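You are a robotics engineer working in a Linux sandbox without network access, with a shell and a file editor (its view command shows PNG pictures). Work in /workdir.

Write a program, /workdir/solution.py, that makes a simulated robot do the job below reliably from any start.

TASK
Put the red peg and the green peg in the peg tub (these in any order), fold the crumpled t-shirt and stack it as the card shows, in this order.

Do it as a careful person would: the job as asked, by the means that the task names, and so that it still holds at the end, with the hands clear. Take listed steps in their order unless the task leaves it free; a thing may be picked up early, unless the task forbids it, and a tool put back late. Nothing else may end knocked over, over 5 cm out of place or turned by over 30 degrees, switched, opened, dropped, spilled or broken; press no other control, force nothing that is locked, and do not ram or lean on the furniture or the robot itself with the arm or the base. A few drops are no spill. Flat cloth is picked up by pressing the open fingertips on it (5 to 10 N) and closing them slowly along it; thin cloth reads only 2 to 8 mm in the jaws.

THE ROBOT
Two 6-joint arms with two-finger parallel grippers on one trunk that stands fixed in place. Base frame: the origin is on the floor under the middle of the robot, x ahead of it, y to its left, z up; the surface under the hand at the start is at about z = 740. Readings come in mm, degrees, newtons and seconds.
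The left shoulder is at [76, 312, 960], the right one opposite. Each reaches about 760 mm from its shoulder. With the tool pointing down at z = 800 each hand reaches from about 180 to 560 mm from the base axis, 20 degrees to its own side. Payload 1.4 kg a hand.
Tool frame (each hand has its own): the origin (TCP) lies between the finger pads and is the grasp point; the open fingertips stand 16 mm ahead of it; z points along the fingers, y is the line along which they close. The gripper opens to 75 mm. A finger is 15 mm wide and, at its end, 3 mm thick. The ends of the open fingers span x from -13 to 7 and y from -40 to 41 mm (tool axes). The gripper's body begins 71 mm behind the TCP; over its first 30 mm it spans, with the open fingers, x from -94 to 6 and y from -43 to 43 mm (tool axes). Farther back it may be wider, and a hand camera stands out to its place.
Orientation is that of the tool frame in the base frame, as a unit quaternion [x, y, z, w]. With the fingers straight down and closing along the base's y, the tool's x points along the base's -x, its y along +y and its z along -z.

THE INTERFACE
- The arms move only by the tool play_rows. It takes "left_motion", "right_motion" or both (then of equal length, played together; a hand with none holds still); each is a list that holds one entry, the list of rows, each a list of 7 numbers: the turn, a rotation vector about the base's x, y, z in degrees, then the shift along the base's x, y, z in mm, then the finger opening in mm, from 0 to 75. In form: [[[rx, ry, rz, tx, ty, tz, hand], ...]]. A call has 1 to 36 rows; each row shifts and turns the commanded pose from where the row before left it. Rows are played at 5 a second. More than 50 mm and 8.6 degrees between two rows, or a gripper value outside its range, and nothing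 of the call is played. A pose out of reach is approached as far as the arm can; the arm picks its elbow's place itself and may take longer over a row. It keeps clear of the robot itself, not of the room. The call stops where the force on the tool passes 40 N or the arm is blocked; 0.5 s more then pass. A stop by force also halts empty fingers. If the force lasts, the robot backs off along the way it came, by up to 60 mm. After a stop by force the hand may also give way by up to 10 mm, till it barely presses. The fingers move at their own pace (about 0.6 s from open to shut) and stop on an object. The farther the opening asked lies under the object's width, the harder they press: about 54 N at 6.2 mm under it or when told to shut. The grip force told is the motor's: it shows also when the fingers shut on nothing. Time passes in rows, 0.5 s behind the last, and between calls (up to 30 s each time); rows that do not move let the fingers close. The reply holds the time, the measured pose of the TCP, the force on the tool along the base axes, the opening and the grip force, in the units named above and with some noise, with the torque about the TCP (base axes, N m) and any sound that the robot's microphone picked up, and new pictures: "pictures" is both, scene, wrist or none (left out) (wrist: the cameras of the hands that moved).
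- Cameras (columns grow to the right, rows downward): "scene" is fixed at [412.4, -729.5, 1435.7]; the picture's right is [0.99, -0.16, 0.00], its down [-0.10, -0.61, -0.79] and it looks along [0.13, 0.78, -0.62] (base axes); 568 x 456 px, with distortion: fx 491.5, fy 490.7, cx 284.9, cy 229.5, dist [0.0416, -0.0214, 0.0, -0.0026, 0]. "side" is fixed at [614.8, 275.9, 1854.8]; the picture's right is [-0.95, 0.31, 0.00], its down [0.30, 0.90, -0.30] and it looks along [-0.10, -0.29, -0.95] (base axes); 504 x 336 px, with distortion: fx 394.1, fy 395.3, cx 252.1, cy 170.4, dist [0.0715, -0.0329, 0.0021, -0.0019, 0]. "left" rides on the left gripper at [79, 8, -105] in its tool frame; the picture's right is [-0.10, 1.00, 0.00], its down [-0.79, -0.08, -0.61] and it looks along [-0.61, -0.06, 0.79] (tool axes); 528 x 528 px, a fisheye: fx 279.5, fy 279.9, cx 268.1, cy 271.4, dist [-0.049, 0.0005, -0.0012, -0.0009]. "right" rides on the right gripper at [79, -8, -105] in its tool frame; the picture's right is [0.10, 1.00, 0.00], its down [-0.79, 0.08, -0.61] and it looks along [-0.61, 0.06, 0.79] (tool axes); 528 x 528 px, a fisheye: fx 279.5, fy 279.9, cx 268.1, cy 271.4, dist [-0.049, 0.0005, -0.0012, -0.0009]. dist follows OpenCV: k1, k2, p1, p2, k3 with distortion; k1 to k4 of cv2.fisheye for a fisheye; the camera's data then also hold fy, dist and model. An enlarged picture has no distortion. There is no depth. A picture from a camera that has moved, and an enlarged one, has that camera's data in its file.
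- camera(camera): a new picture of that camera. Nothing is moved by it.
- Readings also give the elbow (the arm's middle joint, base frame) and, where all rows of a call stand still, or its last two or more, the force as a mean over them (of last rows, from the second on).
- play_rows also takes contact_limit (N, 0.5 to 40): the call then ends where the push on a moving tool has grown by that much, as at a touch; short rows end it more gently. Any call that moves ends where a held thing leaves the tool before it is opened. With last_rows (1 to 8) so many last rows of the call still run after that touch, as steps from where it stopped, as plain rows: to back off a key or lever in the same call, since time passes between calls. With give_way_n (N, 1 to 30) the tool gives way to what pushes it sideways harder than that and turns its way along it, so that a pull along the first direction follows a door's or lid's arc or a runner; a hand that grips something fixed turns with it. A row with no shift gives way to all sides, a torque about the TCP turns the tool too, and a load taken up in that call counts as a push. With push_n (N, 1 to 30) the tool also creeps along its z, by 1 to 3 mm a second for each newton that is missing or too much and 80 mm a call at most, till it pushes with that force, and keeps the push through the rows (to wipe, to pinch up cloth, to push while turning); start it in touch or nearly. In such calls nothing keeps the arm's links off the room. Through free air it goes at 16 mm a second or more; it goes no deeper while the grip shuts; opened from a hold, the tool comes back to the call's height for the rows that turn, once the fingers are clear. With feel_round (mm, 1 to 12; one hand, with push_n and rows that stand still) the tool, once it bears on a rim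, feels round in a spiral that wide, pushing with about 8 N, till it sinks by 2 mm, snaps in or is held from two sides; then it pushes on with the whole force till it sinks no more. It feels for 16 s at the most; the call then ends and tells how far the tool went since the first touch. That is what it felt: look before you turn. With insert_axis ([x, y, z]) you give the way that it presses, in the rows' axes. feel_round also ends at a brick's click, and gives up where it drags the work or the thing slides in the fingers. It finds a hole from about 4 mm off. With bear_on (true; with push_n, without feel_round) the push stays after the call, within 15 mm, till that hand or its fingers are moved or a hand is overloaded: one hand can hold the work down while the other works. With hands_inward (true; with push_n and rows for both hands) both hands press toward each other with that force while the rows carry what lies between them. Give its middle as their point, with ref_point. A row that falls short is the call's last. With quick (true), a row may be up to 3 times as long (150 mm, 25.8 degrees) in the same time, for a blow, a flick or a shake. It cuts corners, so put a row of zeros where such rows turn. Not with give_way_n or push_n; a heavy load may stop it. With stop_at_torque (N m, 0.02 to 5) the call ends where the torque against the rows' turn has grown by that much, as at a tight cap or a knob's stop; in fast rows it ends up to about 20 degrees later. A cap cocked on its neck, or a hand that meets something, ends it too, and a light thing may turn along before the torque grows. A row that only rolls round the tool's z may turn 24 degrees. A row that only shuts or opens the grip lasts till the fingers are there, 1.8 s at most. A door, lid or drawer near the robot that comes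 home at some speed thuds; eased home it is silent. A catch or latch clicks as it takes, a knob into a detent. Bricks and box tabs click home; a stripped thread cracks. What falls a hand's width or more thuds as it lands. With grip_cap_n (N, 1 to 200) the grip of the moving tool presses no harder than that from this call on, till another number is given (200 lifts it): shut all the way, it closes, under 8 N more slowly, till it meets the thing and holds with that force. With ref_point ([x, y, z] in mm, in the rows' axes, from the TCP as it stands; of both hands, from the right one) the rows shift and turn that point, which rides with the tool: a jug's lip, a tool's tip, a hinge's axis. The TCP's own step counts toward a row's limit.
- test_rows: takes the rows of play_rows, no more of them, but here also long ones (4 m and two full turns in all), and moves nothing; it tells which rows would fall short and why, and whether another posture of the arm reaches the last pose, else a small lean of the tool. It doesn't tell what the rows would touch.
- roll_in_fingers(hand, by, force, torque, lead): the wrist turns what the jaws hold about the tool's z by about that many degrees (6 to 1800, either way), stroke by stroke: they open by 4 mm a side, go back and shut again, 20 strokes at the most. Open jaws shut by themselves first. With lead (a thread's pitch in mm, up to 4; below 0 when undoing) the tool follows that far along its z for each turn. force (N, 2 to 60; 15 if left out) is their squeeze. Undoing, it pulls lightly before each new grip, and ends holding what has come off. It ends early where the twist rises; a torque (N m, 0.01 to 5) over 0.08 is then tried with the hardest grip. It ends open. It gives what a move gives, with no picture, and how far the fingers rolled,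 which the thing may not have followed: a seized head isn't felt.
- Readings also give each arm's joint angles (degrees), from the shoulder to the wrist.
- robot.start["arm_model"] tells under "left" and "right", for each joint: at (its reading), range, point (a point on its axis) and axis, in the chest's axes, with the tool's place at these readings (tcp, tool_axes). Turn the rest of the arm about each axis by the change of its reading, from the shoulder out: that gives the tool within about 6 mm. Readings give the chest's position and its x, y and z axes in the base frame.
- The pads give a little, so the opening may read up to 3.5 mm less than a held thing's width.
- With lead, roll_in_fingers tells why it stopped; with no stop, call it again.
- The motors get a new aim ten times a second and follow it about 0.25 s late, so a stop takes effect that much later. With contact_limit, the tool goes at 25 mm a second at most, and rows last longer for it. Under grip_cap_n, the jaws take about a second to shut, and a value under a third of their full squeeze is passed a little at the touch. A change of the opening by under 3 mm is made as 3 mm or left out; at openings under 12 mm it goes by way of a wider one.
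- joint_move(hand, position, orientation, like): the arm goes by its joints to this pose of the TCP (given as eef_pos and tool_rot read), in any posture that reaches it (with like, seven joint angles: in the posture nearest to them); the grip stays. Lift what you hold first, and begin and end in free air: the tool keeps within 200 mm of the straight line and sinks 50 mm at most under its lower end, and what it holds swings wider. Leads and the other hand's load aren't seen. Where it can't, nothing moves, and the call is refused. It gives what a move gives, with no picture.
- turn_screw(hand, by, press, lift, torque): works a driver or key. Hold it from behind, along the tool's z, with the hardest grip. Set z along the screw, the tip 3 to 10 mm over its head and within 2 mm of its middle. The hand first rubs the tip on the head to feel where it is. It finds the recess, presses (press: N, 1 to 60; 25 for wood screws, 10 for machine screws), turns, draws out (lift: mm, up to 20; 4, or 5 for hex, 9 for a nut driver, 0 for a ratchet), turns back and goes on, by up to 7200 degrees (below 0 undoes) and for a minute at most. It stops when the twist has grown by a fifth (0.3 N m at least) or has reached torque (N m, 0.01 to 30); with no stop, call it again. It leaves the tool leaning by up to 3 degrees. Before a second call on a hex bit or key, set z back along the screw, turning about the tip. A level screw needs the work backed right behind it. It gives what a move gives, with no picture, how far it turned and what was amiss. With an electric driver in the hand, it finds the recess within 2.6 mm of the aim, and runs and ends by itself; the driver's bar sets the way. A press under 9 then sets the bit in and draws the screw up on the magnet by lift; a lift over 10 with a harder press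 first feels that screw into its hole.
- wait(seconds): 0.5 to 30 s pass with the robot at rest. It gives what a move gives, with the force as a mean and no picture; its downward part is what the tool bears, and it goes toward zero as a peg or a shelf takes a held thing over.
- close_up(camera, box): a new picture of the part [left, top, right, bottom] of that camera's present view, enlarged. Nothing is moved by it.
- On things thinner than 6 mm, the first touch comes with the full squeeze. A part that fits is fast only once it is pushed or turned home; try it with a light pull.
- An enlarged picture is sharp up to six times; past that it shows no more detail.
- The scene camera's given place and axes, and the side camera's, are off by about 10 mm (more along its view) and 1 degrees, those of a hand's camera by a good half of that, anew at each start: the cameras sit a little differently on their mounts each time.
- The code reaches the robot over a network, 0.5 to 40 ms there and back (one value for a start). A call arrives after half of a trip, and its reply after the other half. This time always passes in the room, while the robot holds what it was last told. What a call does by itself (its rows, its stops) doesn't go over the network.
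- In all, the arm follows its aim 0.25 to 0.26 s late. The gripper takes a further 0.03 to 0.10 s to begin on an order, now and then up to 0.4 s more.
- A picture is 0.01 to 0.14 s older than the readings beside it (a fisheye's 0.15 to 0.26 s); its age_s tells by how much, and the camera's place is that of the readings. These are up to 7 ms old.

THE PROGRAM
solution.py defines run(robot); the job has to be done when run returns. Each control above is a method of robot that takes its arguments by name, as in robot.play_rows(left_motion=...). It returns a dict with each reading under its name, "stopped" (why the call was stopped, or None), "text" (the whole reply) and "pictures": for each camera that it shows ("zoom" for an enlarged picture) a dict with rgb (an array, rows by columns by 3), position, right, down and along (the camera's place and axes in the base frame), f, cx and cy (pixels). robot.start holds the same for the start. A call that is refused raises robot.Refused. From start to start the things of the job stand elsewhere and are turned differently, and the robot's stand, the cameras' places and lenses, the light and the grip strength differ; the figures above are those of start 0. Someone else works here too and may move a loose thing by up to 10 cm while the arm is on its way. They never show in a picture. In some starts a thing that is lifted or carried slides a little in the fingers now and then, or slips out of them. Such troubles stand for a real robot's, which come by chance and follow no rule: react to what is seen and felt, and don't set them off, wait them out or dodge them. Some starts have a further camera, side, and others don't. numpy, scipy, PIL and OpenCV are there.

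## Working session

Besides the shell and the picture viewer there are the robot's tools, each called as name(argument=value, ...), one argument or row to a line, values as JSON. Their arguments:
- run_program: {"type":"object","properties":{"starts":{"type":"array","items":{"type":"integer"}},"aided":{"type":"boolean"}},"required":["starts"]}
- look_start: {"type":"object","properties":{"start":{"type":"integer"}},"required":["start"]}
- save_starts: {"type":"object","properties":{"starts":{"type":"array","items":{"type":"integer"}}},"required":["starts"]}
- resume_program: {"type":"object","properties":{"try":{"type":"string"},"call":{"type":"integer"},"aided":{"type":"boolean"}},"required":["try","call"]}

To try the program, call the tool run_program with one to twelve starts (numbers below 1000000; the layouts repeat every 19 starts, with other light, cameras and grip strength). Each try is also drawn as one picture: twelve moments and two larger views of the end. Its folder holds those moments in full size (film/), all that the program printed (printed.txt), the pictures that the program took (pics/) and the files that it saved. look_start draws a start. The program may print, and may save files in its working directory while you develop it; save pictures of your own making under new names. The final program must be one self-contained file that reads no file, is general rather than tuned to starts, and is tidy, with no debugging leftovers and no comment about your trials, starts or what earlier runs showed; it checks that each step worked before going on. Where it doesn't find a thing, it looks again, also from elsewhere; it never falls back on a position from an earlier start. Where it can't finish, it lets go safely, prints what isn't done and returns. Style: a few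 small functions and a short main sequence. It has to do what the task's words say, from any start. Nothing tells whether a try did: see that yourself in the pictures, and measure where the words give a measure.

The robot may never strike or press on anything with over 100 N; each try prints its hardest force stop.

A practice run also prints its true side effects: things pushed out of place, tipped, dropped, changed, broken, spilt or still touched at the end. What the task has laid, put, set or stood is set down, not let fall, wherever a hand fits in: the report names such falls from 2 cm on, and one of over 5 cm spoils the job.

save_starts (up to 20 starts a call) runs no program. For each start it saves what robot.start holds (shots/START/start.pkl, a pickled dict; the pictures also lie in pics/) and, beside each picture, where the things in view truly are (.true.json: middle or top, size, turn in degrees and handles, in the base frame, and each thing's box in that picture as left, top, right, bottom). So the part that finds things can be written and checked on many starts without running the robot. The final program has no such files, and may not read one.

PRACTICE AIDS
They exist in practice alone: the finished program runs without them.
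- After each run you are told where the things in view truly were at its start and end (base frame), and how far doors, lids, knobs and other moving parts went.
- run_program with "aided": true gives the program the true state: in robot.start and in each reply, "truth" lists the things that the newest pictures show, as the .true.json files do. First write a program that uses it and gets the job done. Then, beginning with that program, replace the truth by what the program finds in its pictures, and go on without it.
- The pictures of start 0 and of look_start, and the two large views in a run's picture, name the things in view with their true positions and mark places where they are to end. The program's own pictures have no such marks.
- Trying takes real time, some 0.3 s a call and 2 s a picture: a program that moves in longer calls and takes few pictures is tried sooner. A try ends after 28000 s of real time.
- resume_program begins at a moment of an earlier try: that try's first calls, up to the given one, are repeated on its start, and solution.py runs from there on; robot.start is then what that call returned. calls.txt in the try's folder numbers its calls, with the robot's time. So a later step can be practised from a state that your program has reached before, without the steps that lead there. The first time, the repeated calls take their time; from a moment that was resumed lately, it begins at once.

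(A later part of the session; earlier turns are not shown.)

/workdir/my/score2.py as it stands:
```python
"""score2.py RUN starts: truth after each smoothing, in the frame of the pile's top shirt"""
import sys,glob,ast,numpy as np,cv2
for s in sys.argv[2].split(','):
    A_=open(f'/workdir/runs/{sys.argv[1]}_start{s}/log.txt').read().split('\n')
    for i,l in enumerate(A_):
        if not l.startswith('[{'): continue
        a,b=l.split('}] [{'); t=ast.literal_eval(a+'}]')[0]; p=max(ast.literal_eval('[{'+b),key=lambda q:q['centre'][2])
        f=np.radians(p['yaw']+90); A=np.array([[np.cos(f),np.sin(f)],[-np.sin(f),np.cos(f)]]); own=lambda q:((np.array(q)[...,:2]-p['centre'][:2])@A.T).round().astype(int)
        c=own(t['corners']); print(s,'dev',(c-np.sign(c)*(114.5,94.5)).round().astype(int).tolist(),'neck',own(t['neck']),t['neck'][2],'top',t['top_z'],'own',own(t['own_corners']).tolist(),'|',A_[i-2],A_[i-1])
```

run_program(
  starts=[38,39,40,41,42,43,44,45,46,48,49,50],
  aided=true,
)

```text
start 38: the program ran to its end; ended at 275 s after 177 calls; force stops 0; side effects: none; picture: runs/054_start38/film.png
truly, at the start (base frame, mm): red peg middle [528.0, 279.0, 747.0], turned -81.0 degrees; peg tub top [612.0, 145.0, 744.0], turned -69.0 degrees; green peg middle [588.0, 2.0, 747.0], turned -97.0 degrees; yellow t-shirt middle [423.0, -103.0, 768.0], its own corners (two of the hem, then the upper outer ends) [[411.0, -158.0, 741.0], [335.0, -71.0, 742.0], [332.0, -78.0, 742.0], [473.0, -118.0, 741.0]], the middle of its top edge [469.0, -44.0, 745.0], 19% lying open; folded yellow t-shirt middle [338.0, 155.0, 771.0], turned -91.0 degrees; folded yellow t-shirt middle [348.0, 145.0, 750.0], turned -93.0 degrees
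truly, at the end (base frame, mm): red peg middle [607.0, 162.0, 751.0], turned -41.0 degrees; peg tub top [612.0, 145.0, 744.0], turned -69.0 degrees; green peg middle [618.0, 126.0, 751.0], turned -28.0 degrees; yellow t-shirt middle [325.0, 158.0, 792.0], its own corners (two of the hem, then the upper outer ends) [[405.0, 193.0, 789.0], [423.0, 105.0, 789.0], [349.0, 203.0, 794.0], [337.0, 127.0, 795.0]], the middle of its top edge [432.0, 145.0, 783.0], 29% lying open; folded yellow t-shirt middle [338.0, 155.0, 771.0], turned -91.0 degrees; folded yellow t-shirt middle [348.0, 145.0, 750.0], turned -93.0 degrees
Done.

start 39: the program ran to its end; ended at 512 s after 304 calls; force stops 0; side effects: none; picture: runs/054_start39/film.png
truly, at the start (base frame, mm): red peg middle [544.0, 384.0, 747.0], turned 161.0 degrees; peg tub top [602.0, 241.0, 744.0], turned -93.0 degrees; green peg middle [524.0, 64.0, 747.0], turned -139.0 degrees; yellow t-shirt middle [431.0, -85.0, 768.0], its own corners (two of the hem, then the upper outer ends) [[399.0, -131.0, 741.0], [363.0, -20.0, 742.0], [358.0, -26.0, 742.0], [472.0, -118.0, 741.0]], the middle of its top edge [497.0, -49.0, 745.0], 19% lying open; folded yellow t-shirt middle [289.0, 263.0, 771.0], turned -81.0 degrees; folded yellow t-shirt middle [303.0, 264.0, 750.0], turned -83.0 degrees
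truly, at the end (base frame, mm): red peg middle [605.0, 261.0, 751.0], turned -73.0 degrees; peg tub top [606.0, 241.0, 744.0], turned -92.0 degrees; green peg middle [587.0, 229.0, 751.0], turned 112.0 degrees; yellow t-shirt middle [348.0, -410.0, 747.0], its own corners (two of the hem, then the upper outer ends) [[421.0, -453.0, 742.0], [244.0, -630.0, 764.0], [507.0, -541.0, 747.0], [251.0, -168.0, 747.0]], the middle of its top edge [463.0, -299.0, 743.0], 64% lying open; folded yellow t-shirt middle [289.0, 263.0, 771.0], turned -81.0 degrees; folded yellow t-shirt middle [303.0, 264.0, 750.0], turned -83.0 degrees; peg tub middle [606.0, 241.0, 762.0], turned -92.0 degrees
Not done: the t-shirt isn't folded and stacked.

start 40: the program ran to its end; ended at 504 s after 309 calls; force stops 0; side effects: none; picture: runs/054_start40/film.png
truly, at the start (base frame, mm): red peg middle [480.0, 167.0, 747.0], turned -90.0 degrees; peg tub top [523.0, 34.0, 744.0], turned -121.0 degrees; green peg middle [539.0, 221.0, 747.0], turned -96.0 degrees; yellow t-shirt middle [417.0, -168.0, 768.0], its own corners (two of the hem, then the upper outer ends) [[378.0, -209.0, 741.0], [358.0, -96.0, 742.0], [352.0, -100.0, 742.0], [452.0, -206.0, 741.0]], the middle of its top edge [487.0, -141.0, 745.0], 19% lying open; folded yellow t-shirt middle [280.0, 123.0, 771.0], turned -87.0 degrees; folded yellow t-shirt middle [293.0, 118.0, 750.0], turned -90.0 degrees; peg tub middle [523.0, 34.0, 762.0], turned -121.0 degrees
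truly, at the end (base frame, mm): red peg middle [524.0, 54.0, 751.0], turned -133.0 degrees; peg tub top [523.0, 34.0, 744.0], turned -121.0 degrees; green peg middle [521.0, 22.0, 751.0], turned 47.0 degrees; yellow t-shirt middle [338.0, -390.0, 747.0], its own corners (two of the hem, then the upper outer ends) [[542.0, -241.0, 742.0], [525.0, -529.0, 742.0], [227.0, -612.0, 754.0], [236.0, -157.0, 756.0]], the middle of its top edge [183.0, -401.0, 742.0], 81% lying open; folded yellow t-shirt middle [280.0, 123.0, 771.0], turned -87.0 degrees; folded yellow t-shirt middle [293.0, 118.0, 750.0], turned -90.0 degrees; peg tub middle [523.0, 34.0, 762.0], turned -121.0 degrees
Not done: the t-shirt isn't folded and stacked.

start 41: the program ran to its end; ended at 271 s after 176 calls; force stops 0; side effects: none; picture: runs/054_start41/film.png
truly, at the start (base frame, mm): red peg middle [661.0, 269.0, 747.0], turned 1.0 degrees; peg tub top [607.0, 151.0, 744.0], turned -76.0 degrees; green peg middle [460.0, -35.0, 747.0], turned -133.0 degrees; yellow t-shirt middle [430.0, -224.0, 768.0], its own corners (two of the hem, then the upper outer ends) [[395.0, -268.0, 741.0], [365.0, -157.0, 742.0], [359.0, -162.0, 742.0], [469.0, -259.0, 741.0]], the middle of its top edge [497.0, -191.0, 745.0], 19% lying open; folded yellow t-shirt middle [336.0, 130.0, 771.0], turned -87.0 degrees; folded yellow t-shirt middle [349.0, 125.0, 750.0], turned -89.0 degrees; peg tub middle [607.0, 151.0, 762.0], turned -76.0 degrees
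truly, at the end (base frame, mm): red peg middle [607.0, 164.0, 751.0], turned -54.0 degrees; peg tub top [607.0, 149.0, 744.0], turned -76.0 degrees; green peg middle [609.0, 131.0, 751.0], turned 120.0 degrees; yellow t-shirt middle [322.0, 138.0, 792.0], its own corners (two of the hem, then the upper outer ends) [[390.0, 223.0, 787.0], [397.0, 93.0, 790.0], [348.0, 181.0, 790.0], [342.0, 108.0, 793.0]], the middle of its top edge [452.0, 120.0, 781.0], 30% lying open; folded yellow t-shirt middle [336.0, 130.0, 771.0], turned -87.0 degrees; folded yellow t-shirt middle [349.0, 125.0, 750.0], turned -89.0 degrees
Done.

start 42: the program ran to its end; ended at 513 s after 307 calls; force stops 0; side effects: none; picture: runs/054_start42/film.png
truly, at the start (base frame, mm): red peg middle [512.0, 42.0, 747.0], turned -105.0 degrees; peg tub top [638.0, 106.0, 744.0], turned -98.0 degrees; green peg middle [422.0, 256.0, 747.0], turned -151.0 degrees; yellow t-shirt middle [508.0, -284.0, 768.0], its own corners (two of the hem, then the upper outer ends) [[485.0, -335.0, 741.0], [429.0, -234.0, 742.0], [425.0, -240.0, 742.0], [555.0, -308.0, 741.0]], the middle of its top edge [566.0, -236.0, 745.0], 19% lying open; folded yellow t-shirt middle [330.0, 106.0, 771.0], turned -91.0 degrees; folded yellow t-shirt middle [340.0, 96.0, 750.0], turned -94.0 degrees
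truly, at the end (base frame, mm): red peg middle [643.0, 123.0, 751.0], turned -43.0 degrees; peg tub top [638.0, 106.0, 744.0], turned -98.0 degrees; green peg middle [637.0, 95.0, 751.0], turned 136.0 degrees; yellow t-shirt middle [309.0, -411.0, 752.0], its own corners (two of the hem, then the upper outer ends) [[334.0, -215.0, 742.0], [271.0, -211.0, 741.0], [363.0, -495.0, 743.0], [434.0, -506.0, 741.0]], the middle of its top edge [288.0, -619.0, 769.0], 47% lying open; folded yellow t-shirt middle [330.0, 106.0, 771.0], turned -91.0 degrees; folded yellow t-shirt middle [340.0, 96.0, 750.0], turned -94.0 degrees
Not done: the t-shirt isn't folded and stacked.

start 43: the program ran to its end; ended at 460 s after 292 calls; force stops 0; side effects: school tee is still touched; picture: runs/054_start43/film.png
truly, at the start (base frame, mm): red peg middle [478.0, 160.0, 747.0], turned -53.0 degrees; peg tub top [659.0, 115.0, 744.0], turned -81.0 degrees; green peg middle [555.0, -94.0, 747.0], turned 26.0 degrees; yellow t-shirt middle [395.0, -221.0, 768.0], its own corners (two of the hem, then the upper outer ends) [[379.0, -275.0, 741.0], [310.0, -182.0, 742.0], [306.0, -189.0, 742.0], [444.0, -239.0, 741.0]], the middle of its top edge [445.0, -165.0, 745.0], 19% lying open; folded yellow t-shirt middle [283.0, 70.0, 771.0], turned -85.0 degrees; folded yellow t-shirt middle [296.0, 66.0, 750.0], turned -88.0 degrees
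truly, at the end (base frame, mm): red peg middle [663.0, 137.0, 751.0], turned -32.0 degrees; peg tub top [659.0, 115.0, 744.0], turned -81.0 degrees; green peg middle [664.0, 102.0, 751.0], turned -34.0 degrees; yellow t-shirt middle [267.0, 76.0, 792.0], its own corners (two of the hem, then the upper outer ends) [[324.0, 142.0, 786.0], [358.0, 4.0, 788.0], [302.0, 117.0, 787.0], [281.0, 48.0, 792.0]], the middle of its top edge [385.0, 78.0, 783.0], 32% lying open; folded yellow t-shirt middle [282.0, 70.0, 771.0], turned -85.0 degrees; folded yellow t-shirt middle [296.0, 66.0, 750.0], turned -88.0 degrees
Not done: the t-shirt is folded, but doesn't lie neatly on the pile.

start 44: the program ran to its end; ended at 503 s after 314 calls; force stops 1, the hardest at 40 N; side effects: none; picture: runs/054_start44/film.png
truly, at the start (base frame, mm): red peg middle [491.0, 198.0, 747.0], turned -164.0 degrees; peg tub top [558.0, 88.0, 744.0], turned -90.0 degrees; green peg middle [468.0, -95.0, 747.0], turned -135.0 degrees; yellow t-shirt middle [350.0, -276.0, 768.0], its own corners (two of the hem, then the upper outer ends) [[327.0, -327.0, 741.0], [270.0, -227.0, 742.0], [266.0, -233.0, 742.0], [396.0, -300.0, 741.0]], the middle of its top edge [406.0, -227.0, 745.0], 19% lying open; folded yellow t-shirt middle [287.0, 130.0, 771.0], turned -89.0 degrees; folded yellow t-shirt middle [298.0, 123.0, 750.0], turned -91.0 degrees; peg tub middle [558.0, 88.0, 762.0], turned -90.0 degrees; folding card middle [759.0, -113.0, 873.0], turned -97.0 degrees
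truly, at the end (base frame, mm): red peg middle [552.0, 57.0, 751.0], turned 75.0 degrees; peg tub top [577.0, 74.0, 744.0], turned -93.0 degrees; green peg middle [562.0, 96.0, 761.0], turned 79.0 degrees; yellow t-shirt middle [355.0, -368.0, 754.0], its own corners (two of the hem, then the upper outer ends) [[374.0, -281.0, 767.0], [228.0, -264.0, 746.0], [422.0, -172.0, 742.0], [359.0, -621.0, 757.0]], the middle of its top edge [351.0, -382.0, 750.0], 40% lying open; folded yellow t-shirt middle [287.0, 130.0, 771.0], turned -89.0 degrees; folded yellow t-shirt middle [298.0, 123.0, 750.0], turned -91.0 degrees
Not done: the t-shirt isn't folded and stacked.

start 45: the program ran to its end; ended at 516 s after 313 calls; force stops 0; side effects: none; picture: runs/054_start45/film.png
truly, at the start (base frame, mm): red peg middle [656.0, 147.0, 747.0], turned -7.0 degrees; peg tub top [588.0, -114.0, 744.0], turned -103.0 degrees; green peg middle [392.0, -62.0, 747.0], turned -124.0 degrees; yellow t-shirt middle [483.0, -253.0, 768.0], its own corners (two of the hem, then the upper outer ends) [[471.0, -308.0, 741.0], [395.0, -222.0, 742.0], [392.0, -229.0, 742.0], [533.0, -267.0, 741.0]], the middle of its top edge [528.0, -193.0, 745.0], 19% lying open; peg tub middle [588.0, -114.0, 762.0], turned -103.0 degrees; folded yellow t-shirt middle [339.0, 109.0, 771.0], turned -86.0 degrees; folded yellow t-shirt middle [352.0, 104.0, 750.0], turned -89.0 degrees
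truly, at the end (base frame, mm): red peg middle [584.0, -94.0, 751.0], turned -54.0 degrees; peg tub top [584.0, -116.0, 744.0], turned -104.0 degrees; green peg middle [574.0, -136.0, 751.0], turned 106.0 degrees; yellow t-shirt middle [342.0, -379.0, 748.0], its own corners (two of the hem, then the upper outer ends) [[531.0, -201.0, 742.0], [550.0, -510.0, 748.0], [259.0, -625.0, 750.0], [262.0, -187.0, 765.0]], the middle of its top edge [276.0, -406.0, 771.0], 73% lying open; folded yellow t-shirt middle [339.0, 109.0, 771.0], turned -86.0 degrees; folded yellow t-shirt middle [352.0, 104.0, 750.0], turned -89.0 degrees
Not done: the t-shirt isn't folded and stacked.

start 46: the program ran to its end; ended at 440 s after 269 calls; force stops 0; side effects: none; picture: runs/054_start46/film.png
truly, at the start (base frame, mm): red peg middle [514.0, 354.0, 747.0], turned -82.0 degrees; peg tub top [655.0, 145.0, 744.0], turned -97.0 degrees; green peg middle [534.0, 137.0, 747.0], turned -96.0 degrees; yellow t-shirt middle [383.0, -155.0, 768.0], its own corners (two of the hem, then the upper outer ends) [[352.0, -201.0, 741.0], [315.0, -92.0, 742.0], [309.0, -97.0, 742.0], [424.0, -187.0, 741.0]], the middle of its top edge [449.0, -118.0, 745.0], 19% lying open; folded yellow t-shirt middle [285.0, 207.0, 771.0], turned -95.0 degrees; folded yellow t-shirt middle [295.0, 194.0, 750.0], turned -97.0 degrees
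truly, at the end (base frame, mm): red peg middle [655.0, 164.0, 751.0], turned -51.0 degrees; peg tub top [655.0, 145.0, 744.0], turned -97.0 degrees; green peg middle [653.0, 124.0, 751.0], turned 110.0 degrees; yellow t-shirt middle [379.0, -336.0, 745.0], its own corners (two of the hem, then the upper outer ends) [[370.0, -144.0, 759.0], [515.0, -126.0, 742.0], [562.0, -456.0, 741.0], [380.0, -419.0, 752.0]], the middle of its top edge [341.0, -526.0, 742.0], 74% lying open; folded yellow t-shirt middle [285.0, 207.0, 771.0], turned -95.0 degrees; folded yellow t-shirt middle [295.0, 194.0, 750.0], turned -97.0 degrees
Not done: the t-shirt isn't folded and stacked.

start 48: the program ran to its end; ended at 506 s after 315 calls; force stops 0; side effects: none; picture: runs/054_start48/film.png
truly, at the start (base frame, mm): red peg middle [519.0, 255.0, 747.0], turned 139.0 degrees; peg tub top [606.0, -23.0, 744.0], turned -90.0 degrees; green peg middle [508.0, 20.0, 747.0], turned -102.0 degrees; yellow t-shirt middle [498.0, -250.0, 768.0], its own corners (two of the hem, then the upper outer ends) [[475.0, -301.0, 741.0], [420.0, -199.0, 742.0], [415.0, -206.0, 742.0], [544.0, -275.0, 741.0]], the middle of its top edge [556.0, -202.0, 745.0], 19% lying open; folded yellow t-shirt middle [336.0, 64.0, 771.0], turned -90.0 degrees; folded yellow t-shirt middle [347.0, 55.0, 750.0], turned -92.0 degrees; peg tub middle [606.0, -23.0, 762.0], turned -90.0 degrees
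truly, at the end (base frame, mm): red peg middle [609.0, -4.0, 751.0], turned 127.0 degrees; peg tub top [606.0, -23.0, 744.0], turned -90.0 degrees; green peg middle [614.0, -45.0, 762.0], turned -125.0 degrees; yellow t-shirt middle [369.0, -318.0, 748.0], its own corners (two of the hem, then the upper outer ends) [[370.0, -140.0, 765.0], [469.0, -104.0, 753.0], [573.0, -434.0, 746.0], [380.0, -400.0, 747.0]], the middle of its top edge [330.0, -496.0, 742.0], 63% lying open; folded yellow t-shirt middle [336.0, 64.0, 771.0], turned -90.0 degrees; folded yellow t-shirt middle [347.0, 55.0, 750.0], turned -92.0 degrees
Not done: the t-shirt isn't folded and stacked.

start 49: the program ran to its end; ended at 286 s after 182 calls; force stops 1, the hardest at 40 N; side effects: none; picture: runs/054_start49/film.png
truly, at the start (base frame, mm): red peg middle [514.0, 268.0, 747.0], turned 62.0 degrees; peg tub top [624.0, 158.0, 744.0], turned -73.0 degrees; green peg middle [583.0, -59.0, 747.0], turned -95.0 degrees; yellow t-shirt middle [472.0, -200.0, 768.0], its own corners (two of the hem, then the upper outer ends) [[454.0, -253.0, 741.0], [389.0, -158.0, 742.0], [385.0, -165.0, 742.0], [521.0, -220.0, 741.0]], the middle of its top edge [525.0, -147.0, 745.0], 19% lying open; folded yellow t-shirt middle [338.0, 93.0, 771.0], turned -81.0 degrees; folded yellow t-shirt middle [352.0, 92.0, 750.0], turned -84.0 degrees
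truly, at the end (base frame, mm): red peg middle [617.0, 177.0, 751.0], turned -61.0 degrees; peg tub top [624.0, 158.0, 744.0], turned -73.0 degrees; green peg middle [633.0, 147.0, 762.0], turned -64.0 degrees; yellow t-shirt middle [337.0, 98.0, 792.0], its own corners (two of the hem, then the upper outer ends) [[415.0, 145.0, 792.0], [425.0, 55.0, 787.0], [369.0, 151.0, 793.0], [352.0, 92.0, 791.0]], the middle of its top edge [456.0, 107.0, 777.0], 31% lying open; folded yellow t-shirt middle [338.0, 93.0, 771.0], turned -81.0 degrees; folded yellow t-shirt middle [352.0, 92.0, 750.0], turned -84.0 degrees
Done.

start 50: the program ran to its end; ended at 513 s after 320 calls; force stops 0; side effects: none; picture: runs/054_start50/film.png
truly, at the start (base frame, mm): red peg middle [578.0, 63.0, 747.0], turned 88.0 degrees; peg tub top [690.0, 37.0, 744.0], turned -78.0 degrees; green peg middle [407.0, -87.0, 747.0], turned -104.0 degrees; yellow t-shirt middle [485.0, -233.0, 768.0], its own corners (two of the hem, then the upper outer ends) [[442.0, -269.0, 741.0], [435.0, -154.0, 742.0], [428.0, -157.0, 742.0], [516.0, -274.0, 741.0]], the middle of its top edge [558.0, -213.0, 745.0], 19% lying open; folded yellow t-shirt middle [330.0, 93.0, 771.0], turned -86.0 degrees; folded yellow t-shirt middle [344.0, 88.0, 750.0], turned -88.0 degrees
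truly, at the end (base frame, mm): red peg middle [691.0, 55.0, 751.0], turned 162.0 degrees; peg tub top [689.0, 35.0, 744.0], turned -77.0 degrees; green peg middle [691.0, 22.0, 751.0], turned -24.0 degrees; yellow t-shirt middle [367.0, -333.0, 748.0], its own corners (two of the hem, then the upper outer ends) [[450.0, -137.0, 742.0], [325.0, -112.0, 743.0], [386.0, -435.0, 756.0], [537.0, -389.0, 746.0]], the middle of its top edge [321.0, -509.0, 744.0], 60% lying open; folded yellow t-shirt middle [330.0, 93.0, 771.0], turned -86.0 degrees; folded yellow t-shirt middle [344.0, 88.0, 750.0], turned -88.0 degrees
Not done: the t-shirt isn't folded and stacked.
```

```bash
cd /workdir; python3 my/seq.py 054; for s in 38 39 40 41 42 43 44 45 46 48 49 50; do echo -n "$s: "; grep -E '^(did|NEAT|straight|fetch)' runs/054_start$s/log.txt | awk '{printf "%s ", ($1=="did")? $2 : "["$1" "$2" "$3"]"}'; echo; done; sed -i 's/A_\[i-2\],A_\[i-1\]/A_[i-2],A_[i-1]/' my/score2.py; python3 my/score2.py 054 38,41,43,49
```

```text
054 38  1:-31(H1) 2:-42(S1) 3:-54(H1,S1) 4:DIAG+100z2(H1,?) 5:FLAT116/021 FOLD(S1) STACK
054 39  1:-31(H1) 2:-50(S1) 3:-+55(H1,S1) 4:DIAG+104z1(H1,?) 5:FLAT111/046(H2,S1) 6:FLAT+115/051(H1,?) 7:-+98(H2) 8:-72(H2,S2) 9:-80(N) 10:-58(H1,N) 11:FLAT+101/028(H1) 12:-+55(H1,?) 13:-+86(N) 14:-+58(H1,N) 15:-+82(S1) 16:-64(S2,S1) 17:-64(H2) 18:-+73(S2,H2)
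054 40  1:-30(?) 2:-+52(S1) 3:-+60(S2,S1) 4:YOKE98(H1) 5:-59(H1,S1) 6:DIAG98z16(H1,?) 7:FLAT98/051(H2,S1) 8:FLAT+119/097(H1) 9:-+58(H1,?) 10:-+83(S1) 11:-66(H1,S1) 12:DIAG+102z2(H1,?) 13:FLAT102/026(H2,S1) 14:FLAT+114/051(H1,N) 15:FLAT88/022(?,S1) 16:-+103(H1) 17:-+52(H1,N) 18:-+82(S1) 19:-57(S2,S1)
054 41  1:-30(?) 2:-+49(S1) 3:-62(H1,S1) 4:DIAG+106z1(H1,?) 5:FLAT117/011 FOLD(S1) STACK
054 42  1:-31(?) 2:-47(N) 3:-63(H1,?) 4:-82(S1) 5:-53(H1,S1) 6:DIAG+108z2(H1,?) 7:FLAT103/030(H2,S1) 8:FLAT+106/057(H1,N) 9:-+100(H2) 10:-58(H2,N) 11:-34(N) 12:-54(?,H1) 13:-+75(H2) 14:-67(?) 15:-+60(?) 16:-60(S2) 17:-+55(?) 18:-61(S2,?) 19:-+58(?) 20:-+61(?,N)
054 43  1:-31(?) 2:-+44(?) 3:-54(H1,?) 4:-77(H2) 5:-68(H2,S2) 6:-87(S1) 7:-66(S1,S2) 8:YOKE108(H2) 9:-68(H2,S2) 10:DIAG92z2(H2,H1) 11:FLAT+104/023(H1) 12:-+66(H1,S1) 13:DIAG+91z2(H1,?) 14:FLAT118/016 FOLD(S1) STACK
054 44  1:-31(?) 2:-47(S1) 3:-+65(H1,S1) 4:DIAG+103z2(H1,?) 5:FLAT127/020(?,S1) 6:FLAT+115/025(H1,?) 7:-+62(H1,S1) 8:DIAG+92z3(H1,?) 9:FLAT113/034(?,S1) 10:-+112(?) 11:-+60(?,N) 12:-+84(S1) 13:-73(S2,S1)
054 45  1:-32(?) 2:-+46(S1) 3:-+60(S2,S1) 4:YOKE109(H1) 5:-61(H1,S1) 6:DIAG91z18(H1,?) 7:FLAT110/037(S1) 8:-+67(H1,?) 9:DIAG98z9(H1,?) 10:FLAT111/024(S1) 11:-59(H1,S1) 12:DIAG91z6(?) 13:-+47(H1,N) 14:-+75(N) 15:-53(H1,N) 16:-+32(S1) 17:-54(N,?) 18:-64(S2) 19:-62(S2,S1)
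054 46  1:-30(H1) 2:-45(S1) 3:-+56(S2,S1) 4:YOKE96(H1) 5:-71(H1,S1) 6:DIAG99z14(H1,?) 7:FLAT104/070(H2,S1) 8:FLAT+135/034(H1,?) 9:FLAT110/046(H2,S1) 10:DIAG+103z16(S2) 11:-+77(S2,H2) 12:MIRR+97(S1) 13:-+67(S2,S1) 14:YOKE105(H1) 15:-58(H1,S1) 16:DIAG96z9(H1,?) 17:FLAT115/010
054 48  1:-32(?) 2:-+57(S1) 3:FLAT+100/097(H1,S1) 4:DIAG+84z5(H1,H2) 5:FLAT115/022 FOLD(S1) STACK
054 49  1:-31(?) 2:-+45(S1) 3:-+66(H1,S1) 4:DIAG+101z2(H1,?) 5:FLAT113/013 FOLD(S1) STACK
054 50  1:-30(?) 2:-43(S1) 3:-+60(H1,S1) 4:DIAG+89z2(H1,?) 5:FLAT107/013(?,S1) 6:FLAT+112/042(H1,N) 7:FLAT+95/040(H2) 8:-71(H2,S2) 9:DIAG109z2(H2,?) 10:FLAT+90/070(H1) 11:-+67(H1,S1) 12:DIAG+89z4(H1,?) 13:FLAT89/049(H2,S1) 14:-+98(?) 15:-+66(?,S1) 16:DIAG+97z6(H1,?) 17:FLAT+92/066(?) 18:-63(H2,S2) 19:DIAG89z2(H2,?)
38: left right spread turned [straight 8.0 9.0] [NEAT True ] 
39: left right spread turned flipped turned left spread right spread left spread right spread right spread right spread 
40: left right spread left spread turned flipped left spread right spread turned flipped turned flipped left spread right spread 
41: left right spread turned [straight 17.0 9.0] [NEAT True ] 
42: left right spread right spread turned flipped turned left spread left spread right right right right right spread left spread 
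43: left right spread left spread left spread left spread turned left spread turned [straight 11.0 20.0] [NEAT False ] 
44: left right spread turned flipped left spread turned flipped left spread right right 
45: left right spread left spread turned right spread turned right spread right spread right spread left spread left spread 
46: left right spread left spread turned flipped turned flipped left spread right spread left spread turned 
48: left right spread turned [straight 10.0 14.0] [NEAT False ] [fetch False [314.7] left right spread right spread right spread left spread turned 
49: left right spread turned [straight 14.0 11.0] [NEAT True ] 
50: left right spread turned flipped turned left spread turned left spread turned flipped left spread turned left spread turned 
38 dev [[-30, -4], [6, 8], [14, 0], [-8, 12]] neck [94 -8] 783.0 top 811.0 own [[66, 39], [86, -49], [10, 48], [-1, -28]] | over [[0.0, 1.0], [-4.0, 16.0]] sun [-6.  -5.5] skew 1 collar -9 waves 138.0 smooth True
41 dev [[-18, -6], [10, 10], [2, 12], [16, 26]] neck [115 -16] 781.0 top 811.0 own [[59, 90], [59, -40], [15, 50], [5, -22]] | over [[11.0, -5.0], [10.0, 15.0]] sun [-2.6 -6.6] skew 0 collar -13 waves 139.0 smooth True
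43 dev [[-16, -4], [0, 16], [12, 6], [-4, 26]] neck [103  -1] 783.0 top 818.0 own [[48, 68], [70, -72], [24, 45], [-3, -22]] | over [[8.0, 3.0], [2.0, 29.0]] sun [-5.6 15.7] skew -1 collar 7 waves 137.0 smooth False
49 dev [[-8, 0], [26, 10], [12, 6], [2, 0]] neck [119  -5] 777.0 top 811.0 own [[84, 39], [80, -51], [40, 52], [14, -3]] | over [[-4.0, 4.0], [-3.0, 18.0]] sun [ 1.  -2.3] skew 0 collar -9 waves 138.0 smooth True
```

```bash
cd /workdir; R=runs/054_start; H=3 G="(150,-720),(680,-40)" python3 my/show.py 2.6 6 ${R}39/k0[4-7]_look* ${R}39/k1[12]_look* ${R}40/k1[2-6]_look* ${R}40/k17_look* ${R}42/k0[6-9]_look* ${R}44/k0[4-9]_look*  ${R}46/k0[6-9]_look* ${R}46/k10_look* ${R}46/k1[67]_look* ${R}50/k0[4-7]_look* ${R}45/k0[7]_look* ${R}45/k10_look*; grep -hE '^(near|turn)' ${R}{39,40,42,44,46,50}/log.txt | cut -c1-150
```

```text
turn [ 242. -174.] [ 538.3 -451.1] 380
turn [ 458. -104.] [ 457.2 -515.7] 410
near [[-148, -139, -128, -108, -92, -74, -56, -40, -24, -11], [159, 159, 163, 162, 159, 183, 223, 200, 158, 133]] [[14, 9, 5, 3, 1, 0, -1, -1, -2, -1,
turn [ 250. -148.] [ 517.5 -424.1] 368
turn [ 246. -156.] [ 533.3 -428.5] 378
near [[-82, -79, -80, -77, -76, -73, -69, -66, -62, -57], [157, 160, 162, 161, 160, 176, 226, 233, 186, 138]] [[0, 2, 3, 2, 1, 0, 0, 0, 0, 0, 0, 0], [
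turn [432. -84.] [ 459.4 -487.8] 436
near [[-83, -74, -67, -61, -52, -38, -29, -13, -2, 12], [155, 159, 162, 166, 167, 165, 197, 226, 202, 141]] [[0, 2, 0, -6, -2, 0, -1, -2, 0, 1, 2, 2],
turn [ 246. -154.] [ 531.1 -438.7] 406
near [[-87, -81, -78, -72, -66, -62, -58, -53, -50, -45], [155, 160, 163, 167, 166, 210, 255, 260, 212, 161]] [[10, 5, 5, 3, 1, 0, 0, 0, 0, 0, 1, 1], 
turn [402. -88.] [ 447.  -502.6] 447
turn [ 254. -112.] [ 532.4 -406.8] 400
near [[-160, -155, -149, -138, -134, -121, -113, -106, -102, -96], [156, 159, 160, 164, 165, 164, 182, 205, 221, 190]] [[-5, -4, -2, 0, 0, -1, 0, 1, 2
near [[-48, -57, -64, -74, -85, -99, -114, -126, -149, -153], [155, 160, 161, 161, 162, 164, 205, 197, 191, 183]] [[186, 112, 22, 0, -1, 0, 0, -1, -3,
turn [ 284. -116.] [ 558.6 -435.4] 359
turn [ 246. -140.] [ 511.3 -418.2] 400
turn [ 476. -120.] [ 536.1 -512. ] 404
turn [ 244. -138.] [ 500.3 -435.6] 398
near [[-72, -78, -86, -94, -98, -100, -100, -102, -102, -102], [158, 160, 161, 162, 163, 161, 205, 231, 231, 201]] [[99, 6, -1, 0, 0, -1, 0, -1, -1, -
turn [ 248. -144.] [ 493.9 -450.1] 389
turn [416. -74.] [ 463.9 -478.5] 430
turn [ 242. -164.] [ 536.4 -427.6] 370
turn [ 248. -148.] [ 484.8 -455.5] 379
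turn [ 244. -150.] [ 524.4 -419.3] 388
turn [ 252. -142.] [ 484.5 -468.2] 396
```

View /workdir/my/a.png

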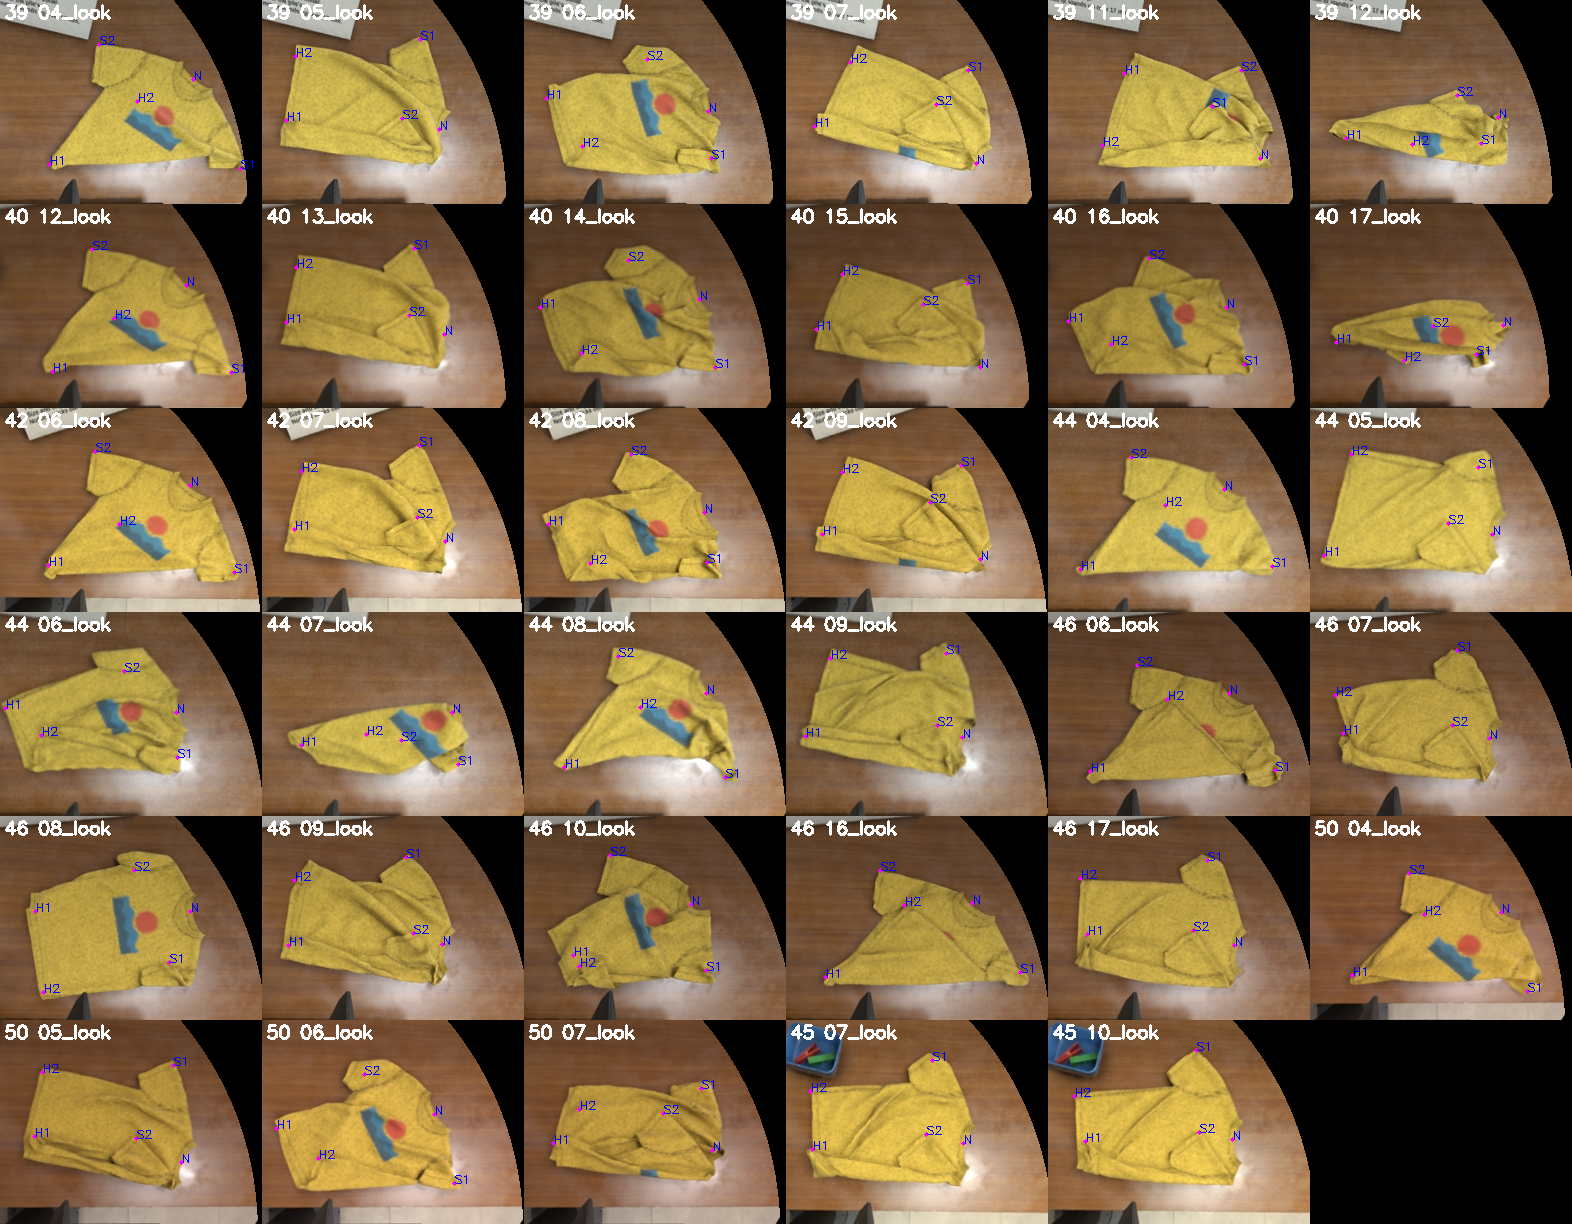

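```bash
cd /workdir; R=runs/052_start; Q=runs/053_start; H=3 G="(200,-640),(680,-40)" python3 my/show.py 2.3 7 ${R}2/k05_look* ${R}2/k10_look* ${R}2/k15_look* ${R}2/k34_look* ${R}2/k39_look* ${R}3/k12_look* ${R}3/k15_look* ${R}7/k05_look* ${R}7/k08_look* ${R}7/k17_look* ${R}11/k07_look* ${R}11/k12_look* ${R}11/k15_look* ${R}11/k20_look* ${R}11/k35_look* ${Q}21/k09_look* ${Q}26/k07_look* ${Q}26/k12_look* ${Q}26/k15_look* ${Q}30/k07_look* ${Q}35/k07_look* ${Q}35/k15_look* ${Q}35/k21_look* ${Q}36/k07_look* ${Q}32/k05_look* ${Q}32/k11_look* ${Q}37/k20_look* runs/054_start40/k07_look* runs/051_start2/k05_look* runs/051_start2/k14_look* runs/051_start7/k07_look* runs/051_start7/k10_look* runs/051_start15/k09_look* runs/051_start17/k05_look* runs/054_start50/k13_look*
```

```text
(no output)
```

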